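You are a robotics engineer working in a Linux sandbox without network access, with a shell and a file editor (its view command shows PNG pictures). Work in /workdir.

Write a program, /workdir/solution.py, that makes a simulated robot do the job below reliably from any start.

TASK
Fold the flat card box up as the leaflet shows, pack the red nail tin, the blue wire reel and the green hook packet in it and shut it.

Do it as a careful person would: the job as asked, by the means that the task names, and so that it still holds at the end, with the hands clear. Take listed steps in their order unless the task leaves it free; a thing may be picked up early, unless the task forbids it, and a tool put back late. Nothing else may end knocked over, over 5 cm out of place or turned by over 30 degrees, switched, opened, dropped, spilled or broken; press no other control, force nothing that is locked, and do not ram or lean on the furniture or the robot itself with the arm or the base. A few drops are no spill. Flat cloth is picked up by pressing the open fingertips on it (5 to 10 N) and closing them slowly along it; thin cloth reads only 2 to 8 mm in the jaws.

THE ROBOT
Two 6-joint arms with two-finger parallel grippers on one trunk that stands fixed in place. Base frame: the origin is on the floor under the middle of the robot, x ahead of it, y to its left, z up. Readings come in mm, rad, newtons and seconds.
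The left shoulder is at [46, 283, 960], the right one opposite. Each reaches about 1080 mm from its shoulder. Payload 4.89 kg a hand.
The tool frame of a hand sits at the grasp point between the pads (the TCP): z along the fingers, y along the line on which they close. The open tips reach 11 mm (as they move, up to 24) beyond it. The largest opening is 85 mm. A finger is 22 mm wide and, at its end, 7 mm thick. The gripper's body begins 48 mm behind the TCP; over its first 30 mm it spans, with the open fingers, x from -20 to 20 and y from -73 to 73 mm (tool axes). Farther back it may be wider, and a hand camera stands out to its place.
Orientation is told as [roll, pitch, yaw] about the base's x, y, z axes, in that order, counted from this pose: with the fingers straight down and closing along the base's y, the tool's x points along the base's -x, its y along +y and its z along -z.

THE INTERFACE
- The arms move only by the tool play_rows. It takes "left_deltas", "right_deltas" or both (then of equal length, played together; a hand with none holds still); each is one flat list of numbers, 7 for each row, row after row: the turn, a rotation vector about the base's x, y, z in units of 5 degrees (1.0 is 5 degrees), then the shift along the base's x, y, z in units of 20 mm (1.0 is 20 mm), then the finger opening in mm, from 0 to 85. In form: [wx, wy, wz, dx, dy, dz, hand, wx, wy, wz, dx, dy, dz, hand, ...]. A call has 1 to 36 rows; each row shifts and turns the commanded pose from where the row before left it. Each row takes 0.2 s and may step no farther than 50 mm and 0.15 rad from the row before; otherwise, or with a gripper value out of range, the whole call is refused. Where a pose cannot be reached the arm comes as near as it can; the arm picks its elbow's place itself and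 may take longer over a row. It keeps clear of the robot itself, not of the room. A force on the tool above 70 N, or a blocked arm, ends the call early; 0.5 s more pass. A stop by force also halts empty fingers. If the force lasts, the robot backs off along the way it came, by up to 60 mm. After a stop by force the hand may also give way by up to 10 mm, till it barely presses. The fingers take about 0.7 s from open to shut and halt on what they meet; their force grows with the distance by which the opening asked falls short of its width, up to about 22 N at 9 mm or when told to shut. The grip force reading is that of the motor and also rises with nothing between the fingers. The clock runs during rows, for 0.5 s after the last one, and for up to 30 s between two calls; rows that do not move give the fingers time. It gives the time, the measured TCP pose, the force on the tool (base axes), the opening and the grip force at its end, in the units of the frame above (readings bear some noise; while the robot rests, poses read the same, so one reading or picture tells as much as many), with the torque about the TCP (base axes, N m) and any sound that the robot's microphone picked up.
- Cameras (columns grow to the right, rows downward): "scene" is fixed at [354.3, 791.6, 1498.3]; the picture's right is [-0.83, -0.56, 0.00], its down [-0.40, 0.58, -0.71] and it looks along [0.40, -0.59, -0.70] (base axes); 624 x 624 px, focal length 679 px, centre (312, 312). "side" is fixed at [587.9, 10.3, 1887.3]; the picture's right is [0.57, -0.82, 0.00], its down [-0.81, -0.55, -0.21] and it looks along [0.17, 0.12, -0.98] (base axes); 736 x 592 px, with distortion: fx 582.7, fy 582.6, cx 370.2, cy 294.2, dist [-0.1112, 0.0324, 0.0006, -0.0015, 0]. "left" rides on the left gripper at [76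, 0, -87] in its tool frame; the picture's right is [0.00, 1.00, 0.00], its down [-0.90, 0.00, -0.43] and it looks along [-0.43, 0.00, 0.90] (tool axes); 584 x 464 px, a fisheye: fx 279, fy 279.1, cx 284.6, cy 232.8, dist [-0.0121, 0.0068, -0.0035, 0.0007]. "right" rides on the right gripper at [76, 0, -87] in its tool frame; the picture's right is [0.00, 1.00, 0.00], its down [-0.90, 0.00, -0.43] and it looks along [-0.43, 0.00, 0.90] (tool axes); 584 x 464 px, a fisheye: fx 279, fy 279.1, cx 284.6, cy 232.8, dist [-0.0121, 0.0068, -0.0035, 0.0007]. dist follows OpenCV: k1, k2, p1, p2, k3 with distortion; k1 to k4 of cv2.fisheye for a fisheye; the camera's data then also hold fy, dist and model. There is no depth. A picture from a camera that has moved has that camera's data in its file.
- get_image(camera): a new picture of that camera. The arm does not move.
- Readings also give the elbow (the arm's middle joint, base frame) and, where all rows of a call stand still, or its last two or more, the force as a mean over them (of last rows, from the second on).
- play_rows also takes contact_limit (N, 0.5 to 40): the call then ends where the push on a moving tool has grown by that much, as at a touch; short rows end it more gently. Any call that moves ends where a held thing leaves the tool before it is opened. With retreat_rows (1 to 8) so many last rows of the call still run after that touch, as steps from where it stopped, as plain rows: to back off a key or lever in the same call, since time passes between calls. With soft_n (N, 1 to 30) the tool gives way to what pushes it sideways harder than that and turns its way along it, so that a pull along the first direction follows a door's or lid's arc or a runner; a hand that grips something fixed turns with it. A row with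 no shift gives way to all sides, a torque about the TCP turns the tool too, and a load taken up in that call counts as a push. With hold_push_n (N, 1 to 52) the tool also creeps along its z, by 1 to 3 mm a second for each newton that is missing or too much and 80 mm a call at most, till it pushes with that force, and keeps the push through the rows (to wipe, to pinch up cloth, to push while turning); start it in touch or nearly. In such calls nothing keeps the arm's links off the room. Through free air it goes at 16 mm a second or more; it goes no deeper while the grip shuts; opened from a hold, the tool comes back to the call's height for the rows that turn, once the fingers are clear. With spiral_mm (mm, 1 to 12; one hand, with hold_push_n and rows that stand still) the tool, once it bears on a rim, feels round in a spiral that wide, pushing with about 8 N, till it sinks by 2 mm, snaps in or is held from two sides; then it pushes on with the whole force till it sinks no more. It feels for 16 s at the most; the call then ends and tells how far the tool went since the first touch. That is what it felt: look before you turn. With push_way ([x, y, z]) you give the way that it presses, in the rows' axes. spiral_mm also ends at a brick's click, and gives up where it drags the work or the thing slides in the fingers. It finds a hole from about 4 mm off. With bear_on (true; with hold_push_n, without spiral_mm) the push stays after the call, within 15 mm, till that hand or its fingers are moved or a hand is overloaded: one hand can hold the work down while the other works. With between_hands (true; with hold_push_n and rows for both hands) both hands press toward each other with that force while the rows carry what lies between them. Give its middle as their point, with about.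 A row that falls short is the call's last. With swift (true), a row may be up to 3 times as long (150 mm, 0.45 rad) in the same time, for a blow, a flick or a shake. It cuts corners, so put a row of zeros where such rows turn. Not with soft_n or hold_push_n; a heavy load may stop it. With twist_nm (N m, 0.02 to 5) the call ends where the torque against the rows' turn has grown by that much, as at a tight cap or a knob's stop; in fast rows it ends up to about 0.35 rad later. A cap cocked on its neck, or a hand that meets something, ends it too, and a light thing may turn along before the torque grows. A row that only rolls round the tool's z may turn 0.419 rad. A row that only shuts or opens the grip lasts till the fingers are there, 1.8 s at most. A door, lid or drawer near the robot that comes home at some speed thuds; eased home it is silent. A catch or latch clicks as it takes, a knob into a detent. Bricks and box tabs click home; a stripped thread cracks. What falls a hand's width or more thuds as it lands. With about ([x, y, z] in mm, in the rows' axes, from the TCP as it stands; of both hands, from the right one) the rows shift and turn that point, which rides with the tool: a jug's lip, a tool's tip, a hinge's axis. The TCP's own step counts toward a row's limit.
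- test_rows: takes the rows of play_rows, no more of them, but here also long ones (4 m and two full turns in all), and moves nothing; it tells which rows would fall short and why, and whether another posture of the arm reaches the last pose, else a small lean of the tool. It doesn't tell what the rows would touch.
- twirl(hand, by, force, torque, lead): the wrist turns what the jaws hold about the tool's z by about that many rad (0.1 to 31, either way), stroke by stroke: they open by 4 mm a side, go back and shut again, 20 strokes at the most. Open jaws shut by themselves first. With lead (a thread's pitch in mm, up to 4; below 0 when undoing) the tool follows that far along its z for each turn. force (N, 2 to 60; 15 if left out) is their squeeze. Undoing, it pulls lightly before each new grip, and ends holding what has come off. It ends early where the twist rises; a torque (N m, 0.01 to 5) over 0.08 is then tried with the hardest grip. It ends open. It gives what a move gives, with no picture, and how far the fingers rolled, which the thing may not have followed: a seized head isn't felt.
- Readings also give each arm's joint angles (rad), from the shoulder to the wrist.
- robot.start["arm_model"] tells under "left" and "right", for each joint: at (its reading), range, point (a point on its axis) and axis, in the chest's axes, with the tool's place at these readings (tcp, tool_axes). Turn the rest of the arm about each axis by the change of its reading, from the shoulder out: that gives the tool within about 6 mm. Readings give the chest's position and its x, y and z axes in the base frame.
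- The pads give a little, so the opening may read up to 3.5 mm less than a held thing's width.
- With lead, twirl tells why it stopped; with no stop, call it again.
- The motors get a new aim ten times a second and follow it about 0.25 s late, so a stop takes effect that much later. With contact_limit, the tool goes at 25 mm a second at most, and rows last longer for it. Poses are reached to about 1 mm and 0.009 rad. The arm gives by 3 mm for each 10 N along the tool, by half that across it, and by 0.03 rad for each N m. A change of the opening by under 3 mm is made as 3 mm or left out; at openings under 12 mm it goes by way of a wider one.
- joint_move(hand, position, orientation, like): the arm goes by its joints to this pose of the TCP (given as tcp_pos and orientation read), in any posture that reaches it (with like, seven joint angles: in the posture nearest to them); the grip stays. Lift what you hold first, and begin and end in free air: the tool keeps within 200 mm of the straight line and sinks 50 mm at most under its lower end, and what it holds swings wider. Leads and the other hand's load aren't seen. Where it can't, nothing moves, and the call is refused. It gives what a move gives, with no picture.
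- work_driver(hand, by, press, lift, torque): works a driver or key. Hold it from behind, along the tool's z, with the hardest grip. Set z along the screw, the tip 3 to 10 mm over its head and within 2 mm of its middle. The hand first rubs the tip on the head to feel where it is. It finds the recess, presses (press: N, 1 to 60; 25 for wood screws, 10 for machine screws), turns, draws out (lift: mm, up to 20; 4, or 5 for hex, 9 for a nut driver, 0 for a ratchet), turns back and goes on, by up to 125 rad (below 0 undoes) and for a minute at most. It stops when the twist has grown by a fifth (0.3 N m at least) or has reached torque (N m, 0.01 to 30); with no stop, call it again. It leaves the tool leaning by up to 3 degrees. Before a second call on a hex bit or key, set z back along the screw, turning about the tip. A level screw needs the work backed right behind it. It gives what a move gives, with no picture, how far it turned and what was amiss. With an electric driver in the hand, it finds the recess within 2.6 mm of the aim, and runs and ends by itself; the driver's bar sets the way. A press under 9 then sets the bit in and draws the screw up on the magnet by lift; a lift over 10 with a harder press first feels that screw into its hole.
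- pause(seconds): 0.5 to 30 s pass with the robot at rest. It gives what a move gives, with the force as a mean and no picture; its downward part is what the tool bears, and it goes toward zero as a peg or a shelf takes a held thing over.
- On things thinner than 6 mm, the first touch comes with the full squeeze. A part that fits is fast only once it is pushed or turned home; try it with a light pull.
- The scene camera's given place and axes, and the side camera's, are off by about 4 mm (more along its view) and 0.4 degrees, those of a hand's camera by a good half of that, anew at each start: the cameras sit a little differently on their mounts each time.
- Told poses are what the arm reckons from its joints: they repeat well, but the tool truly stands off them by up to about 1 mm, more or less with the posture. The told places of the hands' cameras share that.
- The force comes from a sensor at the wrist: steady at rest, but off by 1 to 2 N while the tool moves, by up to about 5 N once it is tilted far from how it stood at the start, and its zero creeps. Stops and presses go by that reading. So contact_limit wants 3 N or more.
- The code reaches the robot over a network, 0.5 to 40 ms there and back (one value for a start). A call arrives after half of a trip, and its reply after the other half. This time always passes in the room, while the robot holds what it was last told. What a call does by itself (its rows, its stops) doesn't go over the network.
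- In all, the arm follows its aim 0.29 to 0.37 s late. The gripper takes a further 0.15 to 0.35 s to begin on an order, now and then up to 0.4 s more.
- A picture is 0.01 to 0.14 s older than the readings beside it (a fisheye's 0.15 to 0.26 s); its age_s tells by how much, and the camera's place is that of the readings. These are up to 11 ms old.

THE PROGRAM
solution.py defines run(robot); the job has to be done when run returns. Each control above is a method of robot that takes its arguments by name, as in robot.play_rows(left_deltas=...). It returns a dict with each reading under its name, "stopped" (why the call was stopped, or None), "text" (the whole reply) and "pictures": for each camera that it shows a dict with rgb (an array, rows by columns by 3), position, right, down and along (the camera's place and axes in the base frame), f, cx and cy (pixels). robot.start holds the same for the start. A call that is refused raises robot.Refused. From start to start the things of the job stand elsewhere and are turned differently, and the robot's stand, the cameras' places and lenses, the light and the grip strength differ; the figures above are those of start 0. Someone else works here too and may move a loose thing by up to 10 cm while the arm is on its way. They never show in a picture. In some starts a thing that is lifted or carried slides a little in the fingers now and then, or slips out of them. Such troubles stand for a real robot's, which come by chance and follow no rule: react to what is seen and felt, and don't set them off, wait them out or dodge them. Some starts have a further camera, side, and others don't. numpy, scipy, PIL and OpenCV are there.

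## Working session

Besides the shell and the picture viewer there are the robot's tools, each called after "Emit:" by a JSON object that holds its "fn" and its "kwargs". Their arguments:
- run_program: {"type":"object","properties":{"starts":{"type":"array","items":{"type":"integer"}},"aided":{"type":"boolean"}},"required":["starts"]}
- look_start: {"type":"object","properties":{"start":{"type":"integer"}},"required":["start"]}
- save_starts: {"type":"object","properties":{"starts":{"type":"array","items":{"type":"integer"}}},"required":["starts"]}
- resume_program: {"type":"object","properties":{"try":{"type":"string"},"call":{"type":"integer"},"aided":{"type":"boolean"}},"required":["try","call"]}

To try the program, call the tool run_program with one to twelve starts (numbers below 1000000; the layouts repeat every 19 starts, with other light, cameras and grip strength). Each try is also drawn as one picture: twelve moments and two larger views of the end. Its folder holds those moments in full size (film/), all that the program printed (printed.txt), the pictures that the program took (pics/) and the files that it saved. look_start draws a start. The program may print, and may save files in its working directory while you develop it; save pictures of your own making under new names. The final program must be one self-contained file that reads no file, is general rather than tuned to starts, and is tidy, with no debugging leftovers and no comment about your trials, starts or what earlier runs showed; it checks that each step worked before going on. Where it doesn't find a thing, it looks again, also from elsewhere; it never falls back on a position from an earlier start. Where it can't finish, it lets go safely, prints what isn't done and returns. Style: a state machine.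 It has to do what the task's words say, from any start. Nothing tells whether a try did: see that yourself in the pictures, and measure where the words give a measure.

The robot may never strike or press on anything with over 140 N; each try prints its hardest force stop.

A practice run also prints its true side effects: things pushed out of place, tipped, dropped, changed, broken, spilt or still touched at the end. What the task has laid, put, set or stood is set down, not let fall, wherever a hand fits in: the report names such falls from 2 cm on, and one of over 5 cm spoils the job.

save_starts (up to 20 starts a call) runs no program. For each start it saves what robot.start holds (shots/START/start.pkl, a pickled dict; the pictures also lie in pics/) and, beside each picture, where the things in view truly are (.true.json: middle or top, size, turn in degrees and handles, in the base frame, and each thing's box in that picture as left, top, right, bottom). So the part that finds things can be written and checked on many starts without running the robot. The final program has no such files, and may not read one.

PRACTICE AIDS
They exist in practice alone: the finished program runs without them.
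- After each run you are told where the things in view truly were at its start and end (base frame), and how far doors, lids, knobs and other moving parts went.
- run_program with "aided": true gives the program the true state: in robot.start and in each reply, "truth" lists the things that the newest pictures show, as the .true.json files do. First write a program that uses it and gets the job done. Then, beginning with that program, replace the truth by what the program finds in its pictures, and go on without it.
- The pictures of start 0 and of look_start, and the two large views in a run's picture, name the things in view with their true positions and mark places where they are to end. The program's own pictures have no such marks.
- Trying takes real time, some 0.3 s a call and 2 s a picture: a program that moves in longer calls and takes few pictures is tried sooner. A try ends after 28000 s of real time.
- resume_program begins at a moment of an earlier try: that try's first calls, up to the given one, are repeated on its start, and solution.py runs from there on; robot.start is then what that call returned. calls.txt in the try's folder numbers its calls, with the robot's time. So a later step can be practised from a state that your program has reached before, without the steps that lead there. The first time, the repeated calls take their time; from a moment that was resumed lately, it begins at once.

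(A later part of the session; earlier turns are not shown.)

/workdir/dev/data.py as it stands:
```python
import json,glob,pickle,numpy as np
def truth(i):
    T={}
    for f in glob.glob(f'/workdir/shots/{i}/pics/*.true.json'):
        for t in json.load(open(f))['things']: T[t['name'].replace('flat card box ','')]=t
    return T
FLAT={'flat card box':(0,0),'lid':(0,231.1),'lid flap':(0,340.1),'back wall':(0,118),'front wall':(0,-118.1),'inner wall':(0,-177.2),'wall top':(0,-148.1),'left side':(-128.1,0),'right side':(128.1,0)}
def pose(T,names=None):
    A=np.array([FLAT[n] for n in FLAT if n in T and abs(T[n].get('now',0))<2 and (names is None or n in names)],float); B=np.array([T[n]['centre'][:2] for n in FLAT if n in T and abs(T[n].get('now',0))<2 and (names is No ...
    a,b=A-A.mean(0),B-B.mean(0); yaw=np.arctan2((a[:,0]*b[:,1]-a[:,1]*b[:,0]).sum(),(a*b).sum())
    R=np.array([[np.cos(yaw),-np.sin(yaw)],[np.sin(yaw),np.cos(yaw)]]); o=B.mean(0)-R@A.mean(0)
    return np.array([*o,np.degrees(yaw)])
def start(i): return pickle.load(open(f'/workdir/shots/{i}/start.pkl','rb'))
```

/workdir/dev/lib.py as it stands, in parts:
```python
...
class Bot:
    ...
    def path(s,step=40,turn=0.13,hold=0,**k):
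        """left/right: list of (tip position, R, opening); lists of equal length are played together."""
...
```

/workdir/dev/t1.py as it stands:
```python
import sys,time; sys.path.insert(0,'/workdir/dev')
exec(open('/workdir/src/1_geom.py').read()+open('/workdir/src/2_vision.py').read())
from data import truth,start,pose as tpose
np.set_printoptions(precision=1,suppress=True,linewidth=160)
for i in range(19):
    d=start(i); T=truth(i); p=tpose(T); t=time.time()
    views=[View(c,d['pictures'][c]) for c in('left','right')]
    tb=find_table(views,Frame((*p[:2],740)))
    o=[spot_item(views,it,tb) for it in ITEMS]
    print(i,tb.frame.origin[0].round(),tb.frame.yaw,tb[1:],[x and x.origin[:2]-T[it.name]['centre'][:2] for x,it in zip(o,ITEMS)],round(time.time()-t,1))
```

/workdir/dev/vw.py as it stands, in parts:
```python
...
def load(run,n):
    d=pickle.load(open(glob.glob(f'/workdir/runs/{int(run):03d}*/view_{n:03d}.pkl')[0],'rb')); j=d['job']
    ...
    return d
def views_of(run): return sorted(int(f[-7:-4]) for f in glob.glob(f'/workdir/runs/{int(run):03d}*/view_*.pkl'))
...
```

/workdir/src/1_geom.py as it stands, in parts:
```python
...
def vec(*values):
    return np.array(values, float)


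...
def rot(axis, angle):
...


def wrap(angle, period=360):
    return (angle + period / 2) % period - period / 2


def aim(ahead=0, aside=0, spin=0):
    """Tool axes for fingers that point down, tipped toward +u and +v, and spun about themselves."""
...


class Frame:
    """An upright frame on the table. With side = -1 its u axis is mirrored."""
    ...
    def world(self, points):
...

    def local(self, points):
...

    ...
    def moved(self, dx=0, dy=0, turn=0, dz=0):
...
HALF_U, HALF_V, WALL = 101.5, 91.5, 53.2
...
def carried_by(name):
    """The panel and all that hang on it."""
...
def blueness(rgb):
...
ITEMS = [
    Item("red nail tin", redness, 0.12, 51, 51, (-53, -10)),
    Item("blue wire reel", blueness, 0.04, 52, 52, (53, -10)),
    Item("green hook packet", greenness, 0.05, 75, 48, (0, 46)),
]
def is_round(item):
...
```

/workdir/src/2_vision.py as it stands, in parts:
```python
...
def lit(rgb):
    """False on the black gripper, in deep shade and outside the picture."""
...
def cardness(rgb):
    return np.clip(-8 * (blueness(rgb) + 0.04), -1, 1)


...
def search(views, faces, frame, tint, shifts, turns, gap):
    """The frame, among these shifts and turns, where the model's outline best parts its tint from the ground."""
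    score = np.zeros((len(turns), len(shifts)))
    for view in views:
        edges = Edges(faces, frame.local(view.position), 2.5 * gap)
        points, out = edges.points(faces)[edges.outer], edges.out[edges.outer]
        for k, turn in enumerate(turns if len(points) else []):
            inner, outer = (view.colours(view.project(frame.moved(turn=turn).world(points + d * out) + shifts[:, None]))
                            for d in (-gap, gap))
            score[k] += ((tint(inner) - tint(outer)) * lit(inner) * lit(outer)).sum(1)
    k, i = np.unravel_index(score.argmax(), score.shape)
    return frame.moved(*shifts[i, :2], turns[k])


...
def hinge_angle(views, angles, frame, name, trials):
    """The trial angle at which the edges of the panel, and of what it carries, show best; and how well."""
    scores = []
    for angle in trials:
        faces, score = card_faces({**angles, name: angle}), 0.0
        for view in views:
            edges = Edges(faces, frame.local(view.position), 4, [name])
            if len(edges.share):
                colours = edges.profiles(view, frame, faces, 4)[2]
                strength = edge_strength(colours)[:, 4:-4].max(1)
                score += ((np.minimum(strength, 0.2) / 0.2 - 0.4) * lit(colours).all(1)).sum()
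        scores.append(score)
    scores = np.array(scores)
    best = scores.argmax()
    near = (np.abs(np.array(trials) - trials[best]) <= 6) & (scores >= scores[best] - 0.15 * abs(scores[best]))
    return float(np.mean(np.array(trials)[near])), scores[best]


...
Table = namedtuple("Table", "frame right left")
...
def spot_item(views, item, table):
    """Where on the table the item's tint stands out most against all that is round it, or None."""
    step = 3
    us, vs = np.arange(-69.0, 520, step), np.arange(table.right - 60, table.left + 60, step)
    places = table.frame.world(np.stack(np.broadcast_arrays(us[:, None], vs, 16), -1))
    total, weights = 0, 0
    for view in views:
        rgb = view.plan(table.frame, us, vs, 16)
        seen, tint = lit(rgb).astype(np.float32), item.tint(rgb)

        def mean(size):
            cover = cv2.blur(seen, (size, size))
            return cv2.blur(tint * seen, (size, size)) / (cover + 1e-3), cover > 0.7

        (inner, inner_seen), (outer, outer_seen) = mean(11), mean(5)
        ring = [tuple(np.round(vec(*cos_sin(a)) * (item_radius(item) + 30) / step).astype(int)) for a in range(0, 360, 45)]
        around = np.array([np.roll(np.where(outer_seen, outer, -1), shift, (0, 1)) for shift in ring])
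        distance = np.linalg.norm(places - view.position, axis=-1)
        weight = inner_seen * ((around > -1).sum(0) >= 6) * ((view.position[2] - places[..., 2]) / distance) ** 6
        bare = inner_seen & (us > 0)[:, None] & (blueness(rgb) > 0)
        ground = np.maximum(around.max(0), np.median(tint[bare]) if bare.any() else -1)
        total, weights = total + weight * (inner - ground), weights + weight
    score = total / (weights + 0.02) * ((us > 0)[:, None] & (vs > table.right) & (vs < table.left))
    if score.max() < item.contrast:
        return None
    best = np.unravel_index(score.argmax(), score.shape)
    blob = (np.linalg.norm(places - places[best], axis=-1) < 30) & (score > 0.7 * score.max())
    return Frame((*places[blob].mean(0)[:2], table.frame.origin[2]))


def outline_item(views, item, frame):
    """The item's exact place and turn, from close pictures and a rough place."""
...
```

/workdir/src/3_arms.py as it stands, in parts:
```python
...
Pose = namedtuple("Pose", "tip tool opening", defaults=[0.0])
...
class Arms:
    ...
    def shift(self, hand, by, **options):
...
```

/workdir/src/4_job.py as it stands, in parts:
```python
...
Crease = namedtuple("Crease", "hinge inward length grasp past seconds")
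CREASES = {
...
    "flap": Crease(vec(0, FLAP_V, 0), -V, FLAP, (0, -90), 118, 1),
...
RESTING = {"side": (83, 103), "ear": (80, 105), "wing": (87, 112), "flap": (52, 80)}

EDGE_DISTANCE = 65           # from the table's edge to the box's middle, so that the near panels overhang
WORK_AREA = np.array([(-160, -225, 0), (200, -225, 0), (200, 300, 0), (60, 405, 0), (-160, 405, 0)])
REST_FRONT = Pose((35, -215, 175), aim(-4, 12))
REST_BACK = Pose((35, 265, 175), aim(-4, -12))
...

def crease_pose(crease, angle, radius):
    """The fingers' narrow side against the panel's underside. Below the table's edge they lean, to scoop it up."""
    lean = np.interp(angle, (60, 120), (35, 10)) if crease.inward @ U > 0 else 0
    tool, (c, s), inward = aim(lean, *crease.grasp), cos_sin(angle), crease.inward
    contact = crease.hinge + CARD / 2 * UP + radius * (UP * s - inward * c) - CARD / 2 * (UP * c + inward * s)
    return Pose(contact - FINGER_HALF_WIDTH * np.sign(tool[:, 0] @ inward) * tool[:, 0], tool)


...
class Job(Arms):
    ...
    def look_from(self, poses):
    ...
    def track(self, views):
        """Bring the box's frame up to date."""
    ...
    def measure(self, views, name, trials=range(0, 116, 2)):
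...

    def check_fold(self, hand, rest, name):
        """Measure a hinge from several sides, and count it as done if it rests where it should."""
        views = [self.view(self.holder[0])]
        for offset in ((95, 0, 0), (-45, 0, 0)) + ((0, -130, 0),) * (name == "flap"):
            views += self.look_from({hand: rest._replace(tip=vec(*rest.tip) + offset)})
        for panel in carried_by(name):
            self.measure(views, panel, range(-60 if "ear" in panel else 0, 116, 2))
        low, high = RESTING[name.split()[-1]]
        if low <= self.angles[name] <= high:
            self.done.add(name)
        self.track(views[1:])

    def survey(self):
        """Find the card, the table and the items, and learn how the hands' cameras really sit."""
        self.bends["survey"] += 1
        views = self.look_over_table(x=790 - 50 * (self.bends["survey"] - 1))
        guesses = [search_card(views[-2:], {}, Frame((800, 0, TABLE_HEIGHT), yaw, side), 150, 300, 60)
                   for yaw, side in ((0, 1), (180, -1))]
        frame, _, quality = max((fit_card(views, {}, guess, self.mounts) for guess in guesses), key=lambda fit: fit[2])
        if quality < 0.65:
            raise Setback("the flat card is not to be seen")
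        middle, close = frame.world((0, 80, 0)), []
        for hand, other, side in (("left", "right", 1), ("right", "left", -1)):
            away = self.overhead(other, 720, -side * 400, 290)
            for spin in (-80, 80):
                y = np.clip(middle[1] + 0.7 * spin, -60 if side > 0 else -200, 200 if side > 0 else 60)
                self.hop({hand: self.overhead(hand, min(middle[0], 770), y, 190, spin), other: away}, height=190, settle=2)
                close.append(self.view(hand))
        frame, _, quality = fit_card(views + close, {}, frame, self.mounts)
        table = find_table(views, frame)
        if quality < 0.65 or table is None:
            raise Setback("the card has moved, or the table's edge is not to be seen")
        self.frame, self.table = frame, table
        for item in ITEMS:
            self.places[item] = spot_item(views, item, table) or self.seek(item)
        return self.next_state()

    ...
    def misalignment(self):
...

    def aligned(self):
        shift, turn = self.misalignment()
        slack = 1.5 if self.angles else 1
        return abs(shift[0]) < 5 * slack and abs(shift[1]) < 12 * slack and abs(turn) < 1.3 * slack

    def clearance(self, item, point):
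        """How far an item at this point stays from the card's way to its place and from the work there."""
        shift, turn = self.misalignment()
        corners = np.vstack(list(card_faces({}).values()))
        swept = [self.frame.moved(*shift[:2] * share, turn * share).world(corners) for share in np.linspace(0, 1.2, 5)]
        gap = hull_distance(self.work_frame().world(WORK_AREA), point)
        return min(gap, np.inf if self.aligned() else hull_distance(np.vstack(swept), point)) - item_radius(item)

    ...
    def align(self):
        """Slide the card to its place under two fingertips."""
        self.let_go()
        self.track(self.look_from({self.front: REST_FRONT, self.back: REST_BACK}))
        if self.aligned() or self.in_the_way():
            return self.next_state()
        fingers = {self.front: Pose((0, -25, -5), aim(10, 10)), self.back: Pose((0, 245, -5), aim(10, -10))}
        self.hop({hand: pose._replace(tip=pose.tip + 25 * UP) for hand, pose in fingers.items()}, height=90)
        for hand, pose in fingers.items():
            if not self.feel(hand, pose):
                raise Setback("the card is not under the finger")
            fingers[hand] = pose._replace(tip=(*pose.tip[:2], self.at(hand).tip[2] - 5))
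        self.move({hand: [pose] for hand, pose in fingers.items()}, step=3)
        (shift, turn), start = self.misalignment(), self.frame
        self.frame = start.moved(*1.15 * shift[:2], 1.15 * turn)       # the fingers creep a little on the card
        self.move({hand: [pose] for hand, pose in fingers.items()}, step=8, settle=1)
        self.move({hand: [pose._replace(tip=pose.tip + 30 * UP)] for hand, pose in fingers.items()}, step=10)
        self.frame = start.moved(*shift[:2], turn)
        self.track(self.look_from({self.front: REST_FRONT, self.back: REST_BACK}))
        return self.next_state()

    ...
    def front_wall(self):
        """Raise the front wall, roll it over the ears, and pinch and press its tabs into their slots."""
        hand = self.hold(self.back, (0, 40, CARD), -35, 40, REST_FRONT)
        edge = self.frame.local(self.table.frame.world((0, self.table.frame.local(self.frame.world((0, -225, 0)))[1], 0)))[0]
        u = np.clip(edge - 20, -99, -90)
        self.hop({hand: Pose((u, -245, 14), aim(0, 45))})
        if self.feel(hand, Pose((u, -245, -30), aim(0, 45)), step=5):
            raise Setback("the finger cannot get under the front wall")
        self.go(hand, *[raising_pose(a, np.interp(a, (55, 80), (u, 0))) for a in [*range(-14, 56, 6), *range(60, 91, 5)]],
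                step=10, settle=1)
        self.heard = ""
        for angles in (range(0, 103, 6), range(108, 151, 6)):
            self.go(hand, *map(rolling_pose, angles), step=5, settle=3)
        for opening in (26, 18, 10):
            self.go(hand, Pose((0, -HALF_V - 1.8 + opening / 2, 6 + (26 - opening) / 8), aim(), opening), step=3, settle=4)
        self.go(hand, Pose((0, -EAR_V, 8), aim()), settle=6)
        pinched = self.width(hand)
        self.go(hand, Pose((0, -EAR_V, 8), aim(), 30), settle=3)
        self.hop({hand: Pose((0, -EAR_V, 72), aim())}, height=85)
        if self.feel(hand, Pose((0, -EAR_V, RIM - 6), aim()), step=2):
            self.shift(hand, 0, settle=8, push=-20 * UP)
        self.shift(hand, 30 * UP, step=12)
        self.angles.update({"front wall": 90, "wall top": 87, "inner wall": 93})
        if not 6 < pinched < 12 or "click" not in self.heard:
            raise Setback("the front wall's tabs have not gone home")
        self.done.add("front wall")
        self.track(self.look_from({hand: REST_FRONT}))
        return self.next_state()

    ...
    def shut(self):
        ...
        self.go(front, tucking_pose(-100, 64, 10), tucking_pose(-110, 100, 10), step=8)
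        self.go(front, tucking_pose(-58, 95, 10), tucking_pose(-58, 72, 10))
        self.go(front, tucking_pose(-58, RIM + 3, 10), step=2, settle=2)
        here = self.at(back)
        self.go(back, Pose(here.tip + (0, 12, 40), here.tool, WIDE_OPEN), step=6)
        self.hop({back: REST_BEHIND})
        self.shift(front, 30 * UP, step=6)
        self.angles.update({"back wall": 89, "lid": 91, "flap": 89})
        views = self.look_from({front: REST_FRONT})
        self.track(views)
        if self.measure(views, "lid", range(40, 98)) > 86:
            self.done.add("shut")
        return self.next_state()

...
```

```bash
cd /workdir; ./L
```

```text
/workdir/runs/031_start5
[39] STATE survey t 67.5
[39]    survey [722.6 -29.5 738.9] -0.1 None table [656.1   0.  738.9] 0.0 (np.float64(-612.0), np.float64(579.0)) []
[39] STATE sides t 67.5
[45]    track [723.2 -29.8 738.9] -0.1 q 0.83 err -0.4 -0.3 0.06
[59]    measure far side: 100.0 score 73 true 92.0
[59]    measure far front ear: -29.0 score 40 true -30.9
[59]    measure far back ear: -31.0 score 36 true -30.9
[59]    track [723.7 -30.4 738.9] -0.1 q 0.85 err -0.7 -0.2 0.03
[59] STATE sides t 123.2
[66]    track [724.4 -30.6 738.9] -0.2 q 0.83 err -0.3 -0.4 0.06
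[75]    measure near side: 94.0 score 75 true 86.7
[75]    measure near front ear: -7.0 score 31 true -11.8
[75]    measure near back ear: -12.0 score 24 true -11.8
[75]    track [727.  -30.5 738.9] 0.1 q 0.83 err -0.6 -0.2 -0.09
[75] STATE ears t 176.6
[82]    track [727.1 -30.5 738.9] 0.0 q 0.81 err -0.4 -0.1 -0.11
[93]    measure far front ear: 88.0 score 51 true 90.1
[93]    track [726.8 -30.1 738.9] -0.6 q 0.82 err -0.3 0.0 0.06
[93] STATE ears t 222.6
[104]    measure near front ear: 87.0 score 32 true 91.1
[104]    track [725.3 -30.1 738.9] -1.3 q 0.83 err -0.7 0.0 -0.02
[104] STATE ears t 252.9
[111]    track [725.3 -30.4 738.9] -1.3 q 0.88 err -0.8 -0.3 0.07
[122]    measure far back ear: 90.0 score 52 true 90.9
[122]    track [726.3 -31.  738.9] -1.4 q 0.90 err -0.8 -0.3 0.02
[122] STATE ears t 296.7
[133]    measure near back ear: 89.0 score 42 true 91.3
[133]    track [726.1 -31.3 738.9] -1.0 q 0.89 err -0.5 -0.3 0.11
[133] STATE front_wall t 326.9
[140]    track [726.6 -31.4 738.9] -1.1 q 0.80 err -0.4 -0.4 0.08
[146]    ! stopped in row 13 (right hand): the held thing left the tool; the commanded pose is now the measured one
[154]    ! heard: click, click
[158]    track [727.1 -32.  738.9] -1.3 q 0.88 err -1.8 -1.0 -0.28
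[158] STATE flaps t 388.9
[165]    track [728.2 -33.  738.9] -1.1 q 0.78 err 0.1 -2.0 0.24
[181]    measure flap: 68.0 score 82 true 68.6
[181]    track [728.6 -32.  738.9] -1.1 q 0.73 err -0.2 -1.0 0.12
[181] STATE flaps t 440.1
[195]    measure far wing: 101.0 score 76 true 99.0
[195]    track [729.5 -31.8 738.9] -1.0 q 0.78 err 0.4 -0.8 0.27
[195] STATE align t 480.6
[199]    track [728.4 -32.3 738.9] -1.2 q 0.85 err -0.7 -1.3 0.07
[199] STATE flaps t 489.3
[205]    track [729.3 -31.5 738.9] -1.0 q 0.73 err 0.2 -0.5 0.25
[214]    measure near wing: 96.0 score 76 true 95.9
[214]    track [729.8 -31.3 738.9] -1.3 q 0.79 err -0.4 -1.3 -0.06
[214] STATE pack t 534.1
[218]    track [729.1 -31.9 738.9] -1.3 q 0.81 err -0.9 -1.9 -0.10
[221]    item red nail tin [ 760.8 -495.5] local [  42.5 -462.7] ('err', array([-1.2, -0.5]), '')
[230]    item red nail tin [676.7 -39.3] local [-52.3  -8.6] ('err', array([-1.3, -1.3]), '')
[230] STATE pack t 569.4
[233]    track [729.  -31.9 738.9] -1.4 q 0.83 err -1.0 -1.8 -0.15
[236]    item blue wire reel [ 741.  -347.6] local [  19.6 -315.4] ('err', array([-1. , -0.6]), '')
[249]    item blue wire reel [782.3 -45.1] local [ 53.6 -11.9] ('err', array([ 0.3, -2.1]), '')
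[249] STATE pack t 601.6
[252]    track [728.5 -31.7 738.9] -1.5 q 0.82 err -1.5 -1.7 -0.25
[255]    item green hook packet [731.6 471.7] local [-10.  503.3] ('err', array([-0.4,  0.7]), np.float64(-1.0))
[264]    item green hook packet [722.1   5.5] local [-7.4 37. ] ('err', array([-6.9, -6.5]), np.float64(53.0))
[264] STATE shut t 630.7
[267]    track [728.4 -31.9 738.9] -1.5 q 0.80 err -1.6 -1.9 -0.28
[273]    track [729.6 -31.3 738.9] -1.3 q 0.84 err -0.4 -1.3 -0.34
[289]    ! stopped in row 4 (left hand): the held thing left the tool; the commanded pose is now the measured one
[297]    track [728.8 -34.3 738.9] -1.0 q 0.92 err -2.2 -1.3 -0.01
[297]    measure lid: 87.5 score 75 true 92.8
[297] STATE stow t 709.7
[302]    track [781.1 -33.7 738.9] -0.1 q 0.96 err -0.9 -1.7 -0.08
[305] END t 726.8
```

View /workdir/runs/031_start5/film.png

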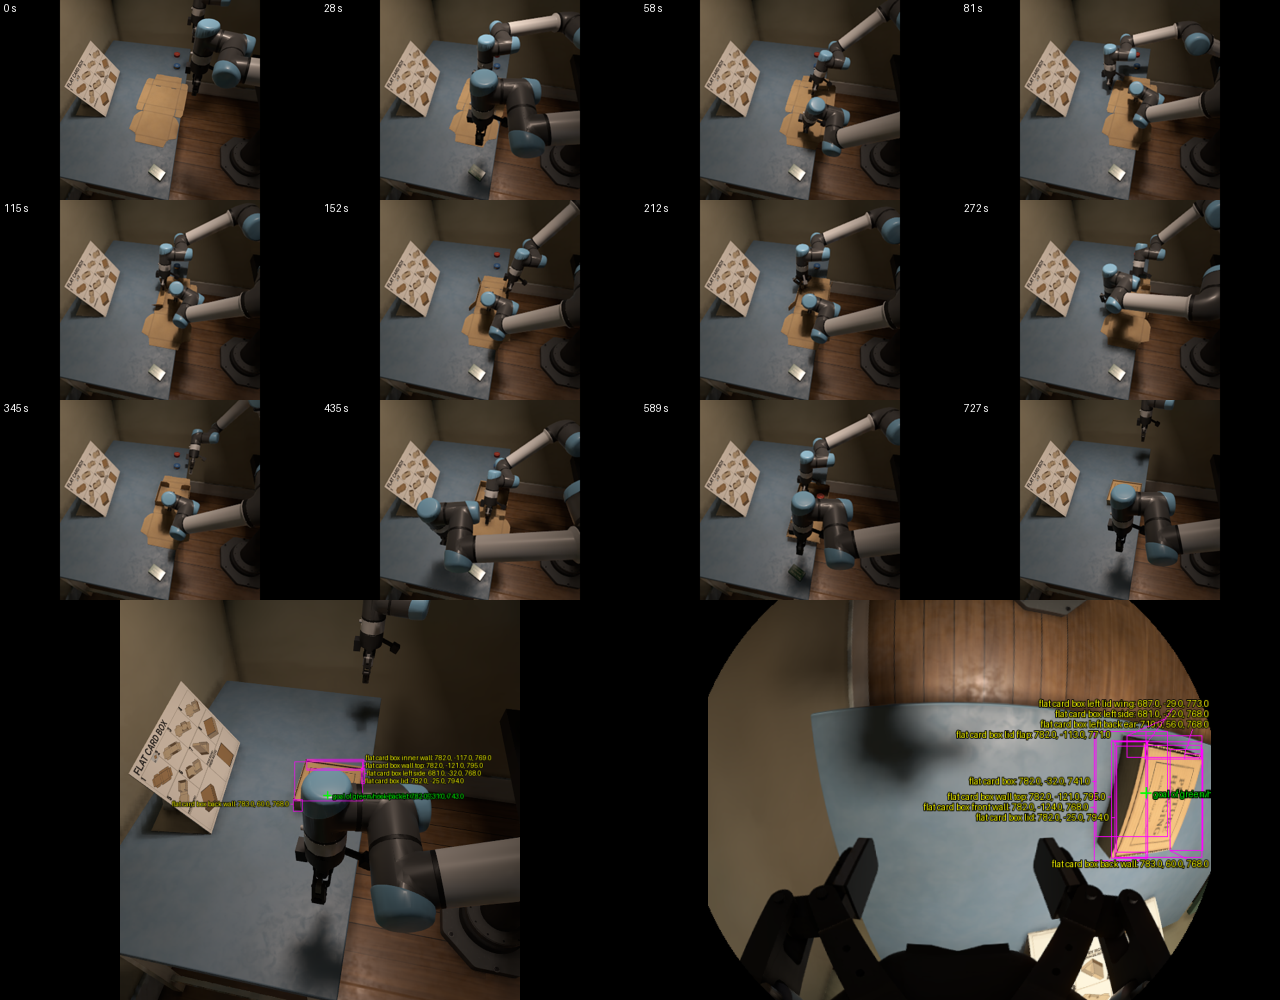

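```bash
cd /workdir; python3 - <<'EOF'
import sys; sys.path.insert(0,'dev')
from vw import *
for n in views_of(31):
    d=load(31,n); print(n,d['camera'],d['state'],d['frame'].local(d['view'].position),end=' | ')
EOF
python3 dev/vw.py 31 55 57 59 71 73 75
```

```text
45 right sides [ -34.8 -239.8  286.2] | 55 left sides [-95.9  25.6  95.3] | 57 right sides [  57.7 -239.7  283.6] | 59 right sides [ -83.3 -239.3  283.4] | 66 right sides [ -37.3 -239.5  283.9] | 71 left sides [-65.6 106.1  94.6] | 73 right sides [  57.  -239.8  282.8] | 75 right sides [ -83.  -239.7  282.9] | 82 right ears [ -37.7 -239.   283.6] | 89 left ears [-76.5 119.8  95.3] | 91 right ears [  57.6 -238.4  284.1] | 93 right ears [ -82.2 -239.4  283.5] | 100 left ears [-77.7 118.6  95.2] | 102 right ears [  57.3 -238.7  283.8] | 104 right ears [ -82.9 -238.3  283.1] | 111 left ears [-33.8 289.2 289.9] | 118 right ears [ -79.8 -119.    94.4] | 120 left ears [ 61.1 289.  289.8] | 122 left ears [-78.8 289.3 289.7] | 129 right ears [ -80.6 -118.6   94.4] | 131 left ears [ 62.1 289.  290.2] | 133 left ears [-77.6 289.  290.2] | 140 right front_wall [ -36.3 -240.8  287.6] | 158 right front_wall [ -35.3 -240.9  277.9] | 165 left flaps [-34.  444.1 289.6] | 175 right flaps [-78.1 149.3  92.4] | 177 left flaps [ 60.9 441.4 285.6] | 179 left flaps [-79.3 441.8 285.5] | 181 left flaps [-34.4 311.3 285. ] | 191 right flaps [-78.2 148.5  92.2] | 193 left flaps [ 59.6 443.3 285.4] | 195 left flaps [-80.5 443.4 285.1] | 198 right align [ -34.5 -240.4  287. ] | 199 left align [-34.1 287.2 286.3] | 205 left flaps [-35.2 442.9 286.9] | 210 right flaps [-77.1 149.3  92.4] | 212 left flaps [ 60.3 441.7 286.6] | 214 left flaps [-80.  442.4 285.7] | 217 right pack [ -35.4 -238.9  287.7] | 218 left pack [-34.7 442.1 285.3] |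 221 right pack [ -34.9 -461.2  206.8] | 230 right pack [-131.6  -11.4  206.3] | 232 right pack [ -34.6 -240.   286.8] | 233 left pack [-34.2 443.1 286.5] | 236 right pack [ -62.  -317.6  206.6] | 245 right pack [-25.6 -11.1 206.6] | 247 right pack [-25.3 -11.1 206.8] | 249 right pack [  2.  -29.5 206.8] | 251 right pack [ -35.9 -240.9  286.8] | 252 left pack [-34.2 442.2 286.2] | 255 left pack [-77.8 495.1 206.8] | 264 left pack [-77.3  45.9 209.1] | 266 right shut [ -35.8 -240.3  286.9] | 267 left shut [-33.9 443.6 289.6] | 273 left shut [-34.6 443.8 289.9] | 297 right shut [ -35.5 -240.4  286.8] | 302 right stow [ -35.8 -239.6  286.9] | 55 left sides {'far side': 92.0, 'far front ear': -30.9, 'far back ear': -30.9}
57 right sides {'far side': 92.0, 'far front ear': -30.9, 'far back ear': -30.9}
59 right sides {'far side': 92.0, 'far front ear': -30.9, 'far back ear': -30.9}
71 left sides {'far side': 91.9, 'far front ear': -30.9, 'far back ear': -30.8, 'near side': 86.7, 'near front ear': -11.8, 'near back ear': -11.8}
73 right sides {'far side': 91.9, 'far front ear': -30.8, 'far back ear': -30.8, 'near side': 86.7, 'near front ear': -11.8, 'near back ear': -11.8}
75 right sides {'far side': 91.9, 'far front ear': -30.8, 'far back ear': -30.8, 'near side': 86.7, 'near front ear': -11.8, 'near back ear': -11.8}
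```

View /tmp/a.png

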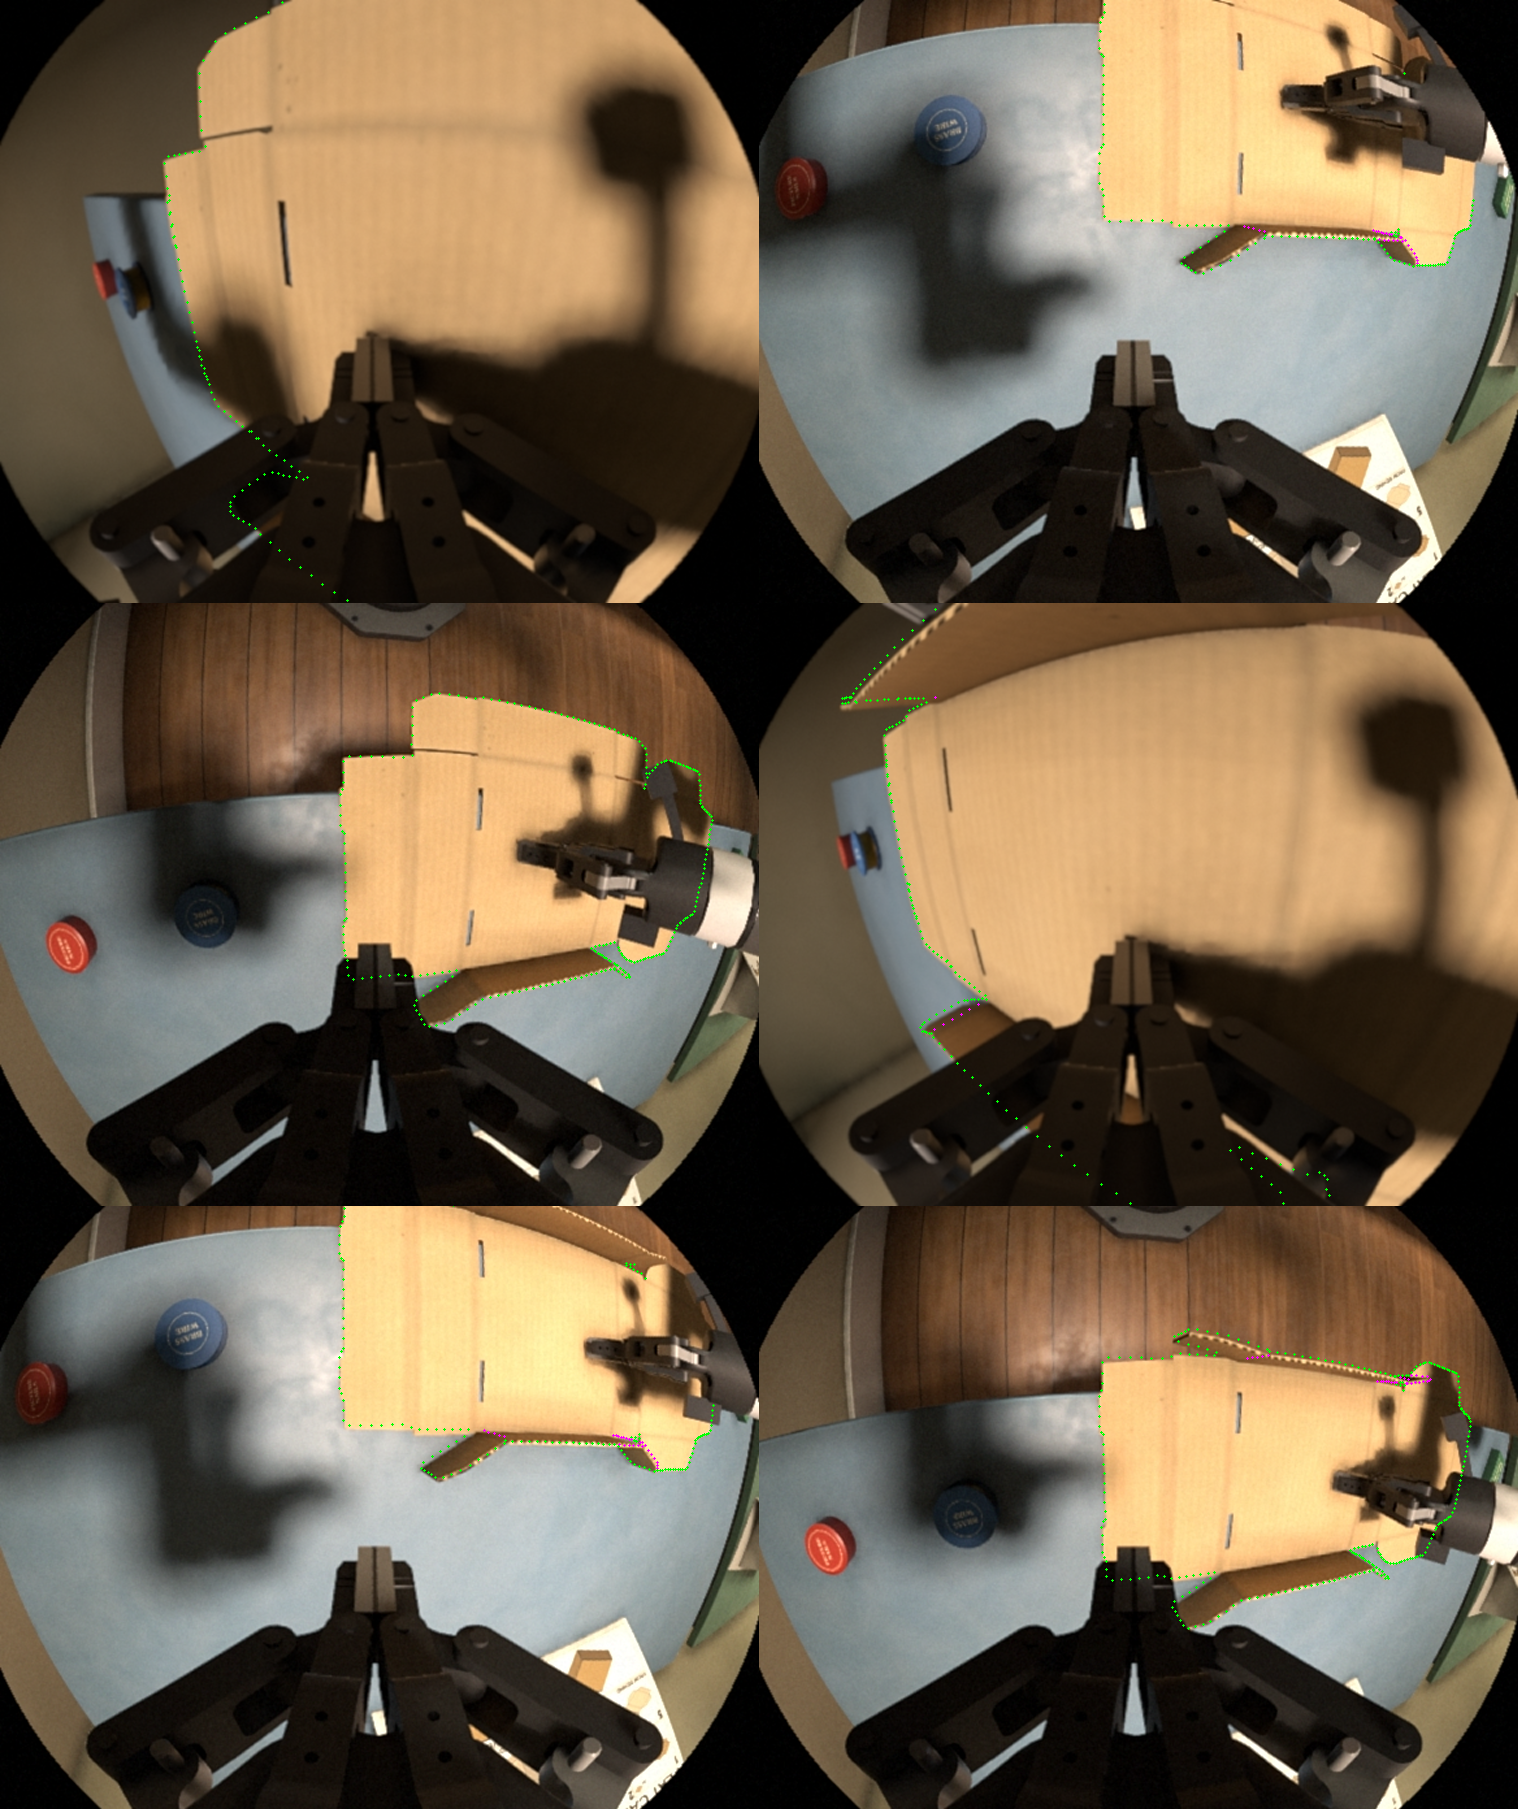

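```bash
cd /workdir; python3 dev/vw.py 31 230 245 264 255 297 302
```

```text
230 right pack {'front wall': 89.5, 'wall top': 85.5, 'inner wall': 93.7, 'flap': 68.5, 'far side': 90.1, 'far front ear': 89.6, 'far back ear': 90.7, 'far wing': 98.9, 'near side': 89.5, 'near front ear': 89.6, 'near back ear': 91.1, 'near wing': 95.9}
245 right pack {'front wall': 89.5, 'wall top': 85.5, 'inner wall': 93.7, 'flap': 68.5, 'far side': 90.1, 'far front ear': 89.6, 'far back ear': 90.7, 'far wing': 98.9, 'near side': 89.5, 'near front ear': 89.6, 'near back ear': 91.1, 'near wing': 95.9}
264 left pack {'front wall': 89.5, 'wall top': 85.5, 'inner wall': 93.7, 'flap': 68.5, 'far side': 90.1, 'far front ear': 89.6, 'far back ear': 90.7, 'far wing': 98.9, 'near side': 89.5, 'near front ear': 89.6, 'near back ear': 91.1, 'near wing': 95.9}
255 left pack {'front wall': 89.5, 'wall top': 85.5, 'inner wall': 93.7, 'flap': 68.5, 'far side': 90.1, 'far front ear': 89.6, 'far back ear': 90.7, 'far wing': 98.9, 'near side': 89.5, 'near front ear': 89.6, 'near back ear': 91.1, 'near wing': 95.9}
297 right shut {'front wall': 89.5, 'wall top': 85.6, 'inner wall': 93.6, 'lid': 92.8, 'flap': 87.0, 'far side': 90.0, 'far front ear': 89.6, 'far back ear': 90.7, 'far wing': 98.5, 'near side': 89.4, 'near front ear': 89.6, 'near back ear': 91.1, 'near wing': 95.6}
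302 right stow {'front wall': 89.5, 'wall top': 85.6, 'inner wall': 93.6, 'lid': 92.8, 'flap': 87.0, 'far side': 90.0, 'far front ear': 89.6, 'far back ear': 90.7, 'far wing': 98.5, 'near side': 89.5, 'near front ear': 89.6, 'near back ear': 91.1, 'near wing': 95.6}
```

View /tmp/a.png

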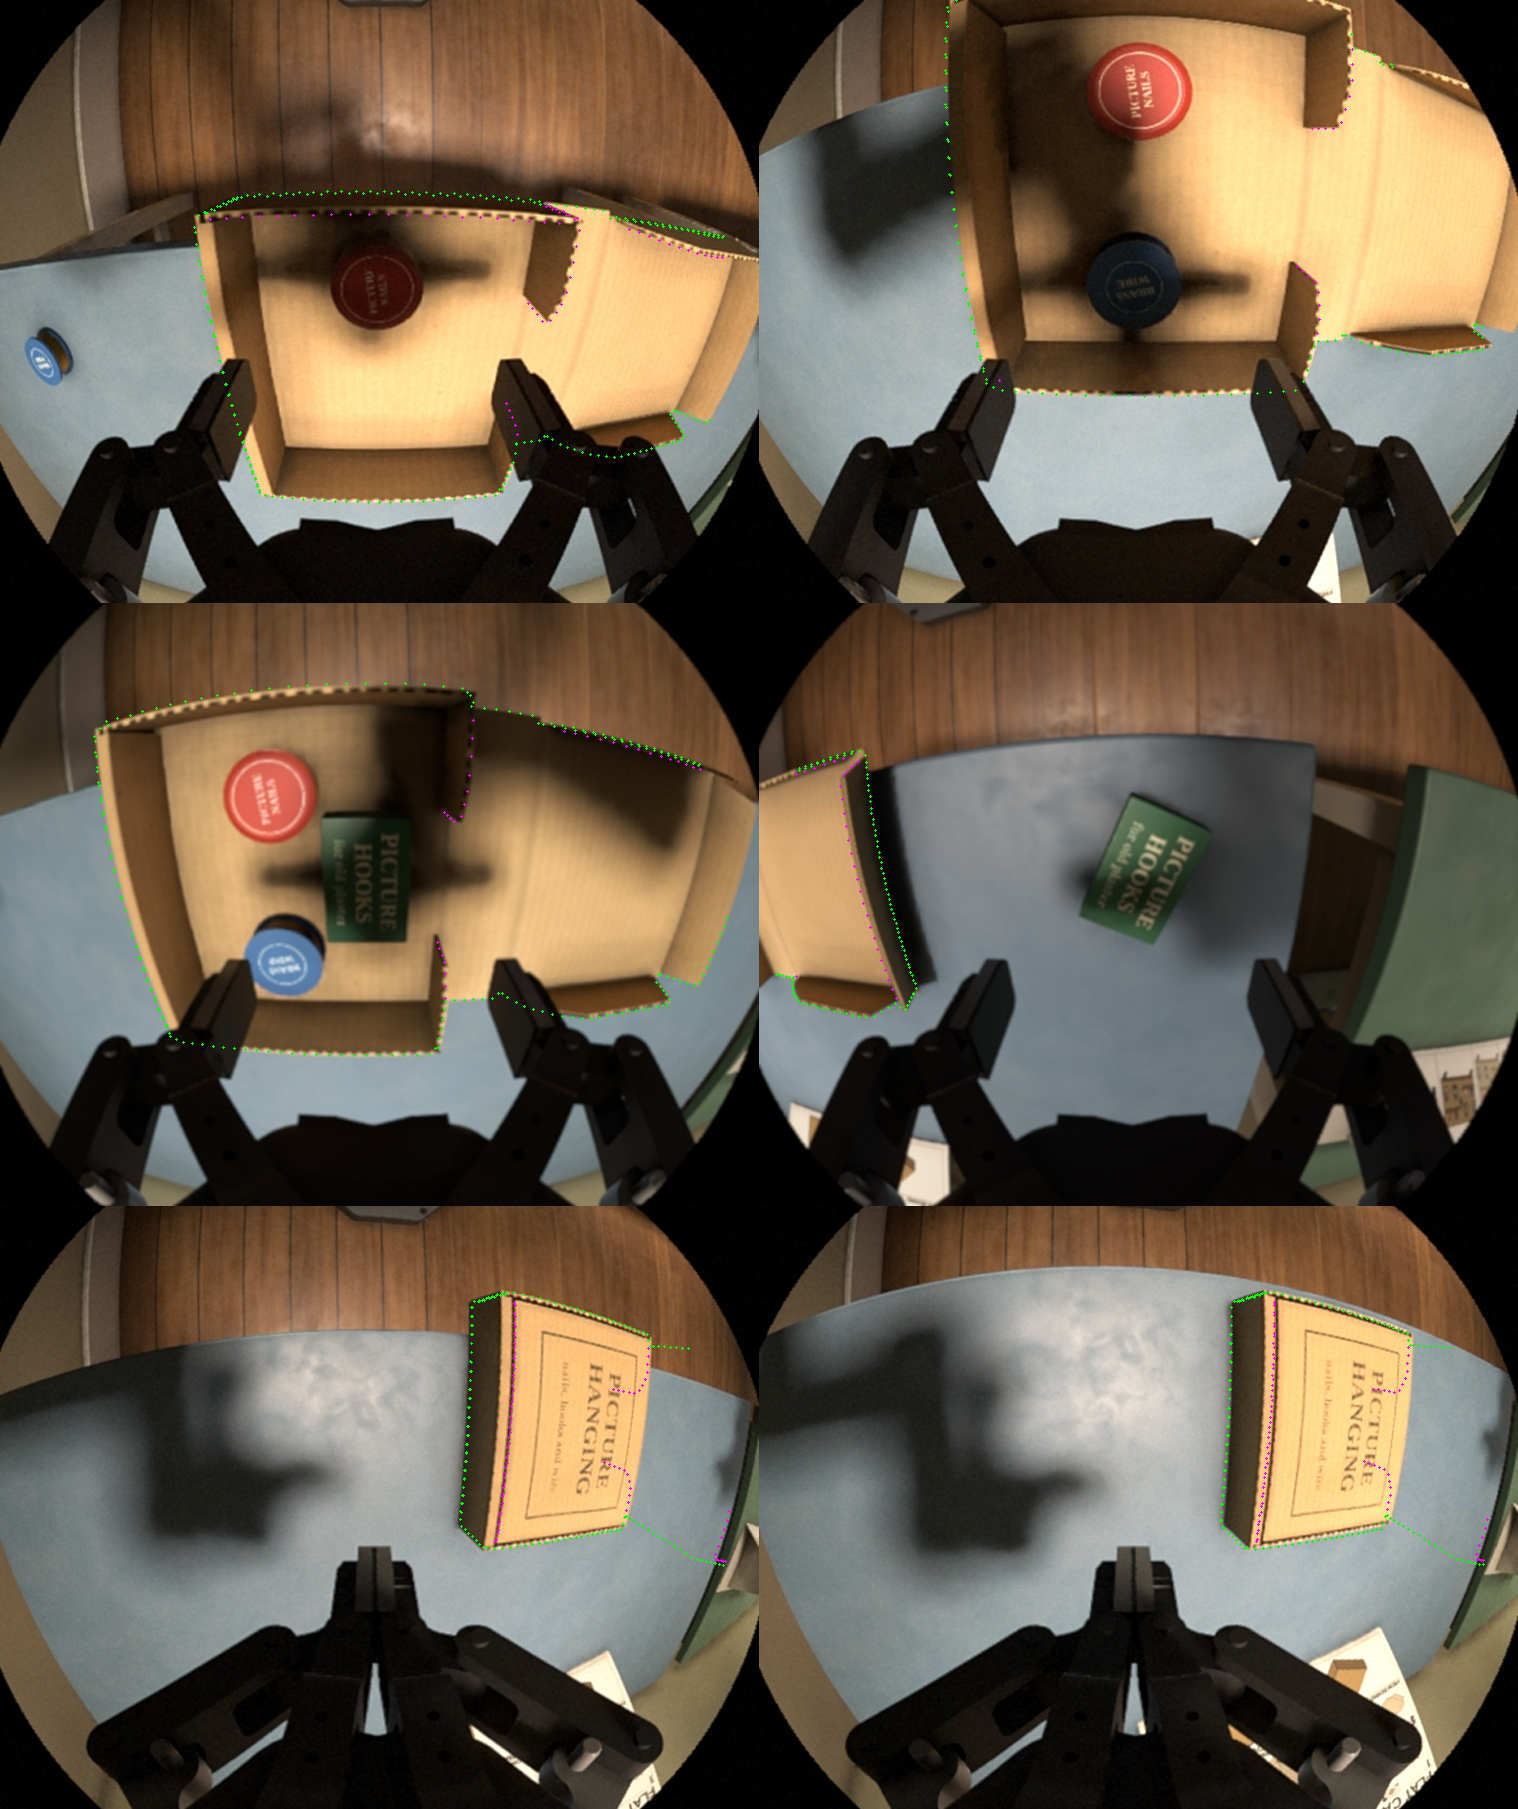

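```bash
cd /workdir; python3 - <<'EOF'
p='src/2_vision.py'; s=open(p).read()
s=s.replace('''    return np.clip(-8 * (blueness(rgb) + 0.04), -1, 1)
''','''    return np.where(lit(rgb), np.clip(-8 * (blueness(rgb) + 0.04), -1, 1), np.nan)
''')
s=s.replace("score[k] += ((tint(inner) - tint(outer)) * lit(inner) * lit(outer)).sum(1)","score[k] += np.nansum(tint(inner) - tint(outer), axis=1)")
s=s.replace('''        seen, tint = lit(rgb).astype(np.float32), item.tint(rgb)
''','''        tint = item.tint(rgb)
        seen = (lit(rgb) | (tint > item.contrast)).astype(np.float32)
''')
s=s.replace("the panel, and of what it carries, show best","the panel show best")
open(p,'w').write(s)

p='src/4_job.py'; s=open(p).read()
old=s[s.index('    def check_fold('):s.index('    def survey(')]
new='''    def check_fold(self, hand, rest, name):
        """Measure a hinge, and count it as done if it rests where it should."""
        views = self.look_from({hand: lookout(name, rest)}) + self.look_from({hand: rest})
        low, high = RESTING[name.split()[-1]]
        self.angles[name] = (low + high) / 2
        self.track(views)
        for panel in carried_by(name):
            self.measure(views[:1], panel, range(-60 if "ear" in panel.split() else 0, 112, 2))
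        if low <= self.angles[name] <= high:
            self.done.add(name)
        self.track(views)

'''
s=s.replace(old,new)
s=s.replace('''def crease_pose(''','''def lookout(name, rest):
    """A pose near the resting one from which the panel is not seen edge-on."""
    if name == "flap":
        return REST_BACK._replace(tip=vec(*REST_BACK.tip) + 10 * V)
    if name.startswith("near"):
        return Pose(vec(*rest.tip) + 35 * U, rot(V, 21) @ rest.tool)
    return rest._replace(tip=vec(*rest.tip) - 35 * U)


def crease_pose(''',1)
s=s.replace("EDGE_DISTANCE = 65 ","EDGE_DISTANCE = 62 ")
old=s[s.index('    def aligned('):s.index('    def clearance(')]
new='''    def table_edge(self, v):
        """The u at which the table's edge passes under the card here."""
        first, second = self.frame.local(self.table.frame.world([0 * V, V]))
        return first[0] + (v - first[1]) * (second - first)[0] / (second - first)[1]

    def aligned(self):
        slack = 28 if "front wall" in self.done else 16 if self.angles else 6
        return (all(abs(self.table_edge(v) + EDGE_DISTANCE) < slack for v in (-225, 255))
                and abs(self.misalignment()[0][1]) < 2 * slack)

'''
s=s.replace(old,new)
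s=s.replace('''        edge = self.frame.local(self.table.frame.world((0, self.table.frame.local(self.frame.world((0, -225, 0)))[1], 0)))[0]
        u = np.clip(edge - 20, -99, -90)
''','''        u = np.clip(self.table_edge(-225) - 20, -99, -90)
''')
s=s.replace('''        self.frame = start.moved(*1.15 * shift[:2], 1.15 * turn)       # the fingers creep a little on the card
''','''        extra = 1 + 20 / max(np.linalg.norm(shift), 80)                # the fingers creep on the card
        self.frame = start.moved(*extra * shift[:2], extra * turn)
''')
s=s.replace('''        views = self.look_from({front: REST_FRONT})
        self.track(views)
        if self.measure(views, "lid", range(40, 98)) > 86:''','''        views = self.look_from({front: REST_FRONT, back: Pose((35, 170, 110), aim(-4, -35))})
        self.track(views)
        if self.measure(views[1:], "lid", range(40, 98)) > 85:''')
s=s.replace('''CREASES = {
    "far side": Crease(vec(HALF_U, -40, 0), -U, WALL, (10, 0), 151, 15),
    "near side": Crease(vec(-HALF_U, -40, 0), U, WALL, (10, 0), 151, 15),''','''CREASES = {
    "far side": Crease(vec(HALF_U, -40, 0), -U, WALL, (10, 0), 151, 15),
    "near side": Crease(vec(-HALF_U, -40, 0), U, WALL, (10, 0), 155, 15),''')
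open(p,'w').write(s)
EOF
cat > dev/t5.py <<'EOF'
from vw import *
import time
for run in sys.argv[1:]:
  for n in views_of(run):
    d=load(run,n)
    if d['state'] not in('pack','clear') or d['frame'].local(d['view'].position)[2]>260: continue
    tb=Table(Frame(*d['job']['table'][0]),*d['job']['table'][1:])
    it=min([i for i in ITEMS if i.name in d['T']],key=lambda i:np.linalg.norm(d['T'][i.name]['centre'][:2]-d['view'].position[:2]-(76,0)))
    t=d['T'][it.name]; p=spot_item([d['view']],it,tb)
    if p is None: print(run,n,it.name,None); continue
    q=outline_item([d['view']],it,p); print(run,n,it.name,p.origin[:2]-t['centre'][:2],q.origin[:2]-t['centre'][:2],'' if is_round(it) else round(wrap(q.yaw-t['yaw'],180)))
EOF
cd dev; python3 t5.py 31; python3 t1.py | cut -c 1-200 | sed 's/np.float64//g; s/array//g'
```

```text
31 221 red nail tin [1.9 0.3] [-1.1  0.3] 
31 230 red nail tin [ 1.6 -0.4] [-0.4 -0.4] 
31 236 blue wire reel [ 6.7 -1.5] [-0.3 -0.5] 
31 245 blue wire reel [-3.5 -0.4] [-0.5 -0.4] 
31 247 blue wire reel [-3.6 -0.3] [-0.6 -0.3] 
31 249 blue wire reel [0.8 6.4] [-0.2 -0.6] 
31 255 green hook packet [10.6 -6.1] [-1.4 -0.1] 1
31 264 green hook packet [-9.7  6.4] [0.3 0.4] -1
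0 652.0 0.0 ((-447.0), (720.0)) [([-1.2,  2.5]), ([  2.9, -12.5]), ([-7.2, -5.2])] 0.7
1 607.0 0.5 ((-558.0), (627.0)) [([ 5.3, -1. ]), ([-0.1,  0.7]), ([-11.7,  -2.2])] 0.7
2 605.0 0.0 ((-516.0), (681.0)) [([2.1, 1.1]), ([ 3.4, -1.6]), ([-6.2, -3.2])] 0.7
3 606.0 0.0 ((-621.0), (573.0)) [([ 2.6, -0.7]), ([5.2, 0.5]), None] 0.8
4 605.0 0.0 ((-516.0), (672.0)) [([-0.6, -2.6]), ([ 0.3, -1.4]), ([-10.9,  -6.6])] 0.7
5 653.0 0.5 ((-609.0), (579.0)) [([0.6, 2.5]), ([ 3.7, -1.1]), ([-12.8,  -4.5])] 0.7
6 647.0 0.0 ((-519.0), (678.0)) [([-4. , -5.8]), ([ 2.2, -5.3]), ([-8.4, -4.2])] 0.7
7 654.0 0.5 ((-561.0), (624.0)) [([6.9, 2.3]), ([2.6, 1.5]), ([-7.8, -7.7])] 0.7
8 602.0 0.5 ((-561.0), (624.0)) [([ 3.1, -1.8]), ([-3.5, -1.9]), ([-13.4,   9.2])] 0.7
9 603.0 -0.5 ((-510.0), (681.0)) [([-4.2,  3.9]), ([-0.6, -2.5]), ([-9.6, -0.8])] 0.7
10 603.0 0.0 ((-555.0), (624.0)) [([-2.4,  1.9]), ([-2.7,  0.2]), None] 0.7
11 652.0 -0.5 ((-510.0), (678.0)) [([2.1, 4.2]), ([10.1, -0.4]), ([-7.7,  1.6])] 0.7
12 650.0 0.0 ((-663.0), (531.0)) [([-1. , -0.9]), ([-1.5, -1.7]), None] 0.7
13 601.0 0.0 ((-516.0), (681.0)) [([-0.6, -1. ]), ([5.7, 0.1]), ([-8.3, -6.9])] 0.7
14 648.0 -0.5 ((-519.0), (675.0)) [([-6. , -5.1]), ([-4.3, -5.6]), ([-10.1, -10.3])] 0.9
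15 604.0 0.0 ((-657.0), (525.0)) [([-2.5,  4.6]), ([7.5, 5.5]), ([ -2. , -13.1])] 0.8
16 604.0 0.5 ((-432.0), (729.0)) [([11.5,  0.5]), ([ 3.4, -0.9]), ([ 2.7, -5.6])] 0.7
17 600.0 0.0 ((-513.0), (678.0)) [([-0.8,  1.3]), ([-1.5, -0.6]), ([-9.1, 20.6])] 0.7
18 605.0 0.0 ((-510.0), (681.0)) [([-2.4, -0.8]), ([2.1, 0.2]), ([-11.3,  -2.1])] 0.7
```

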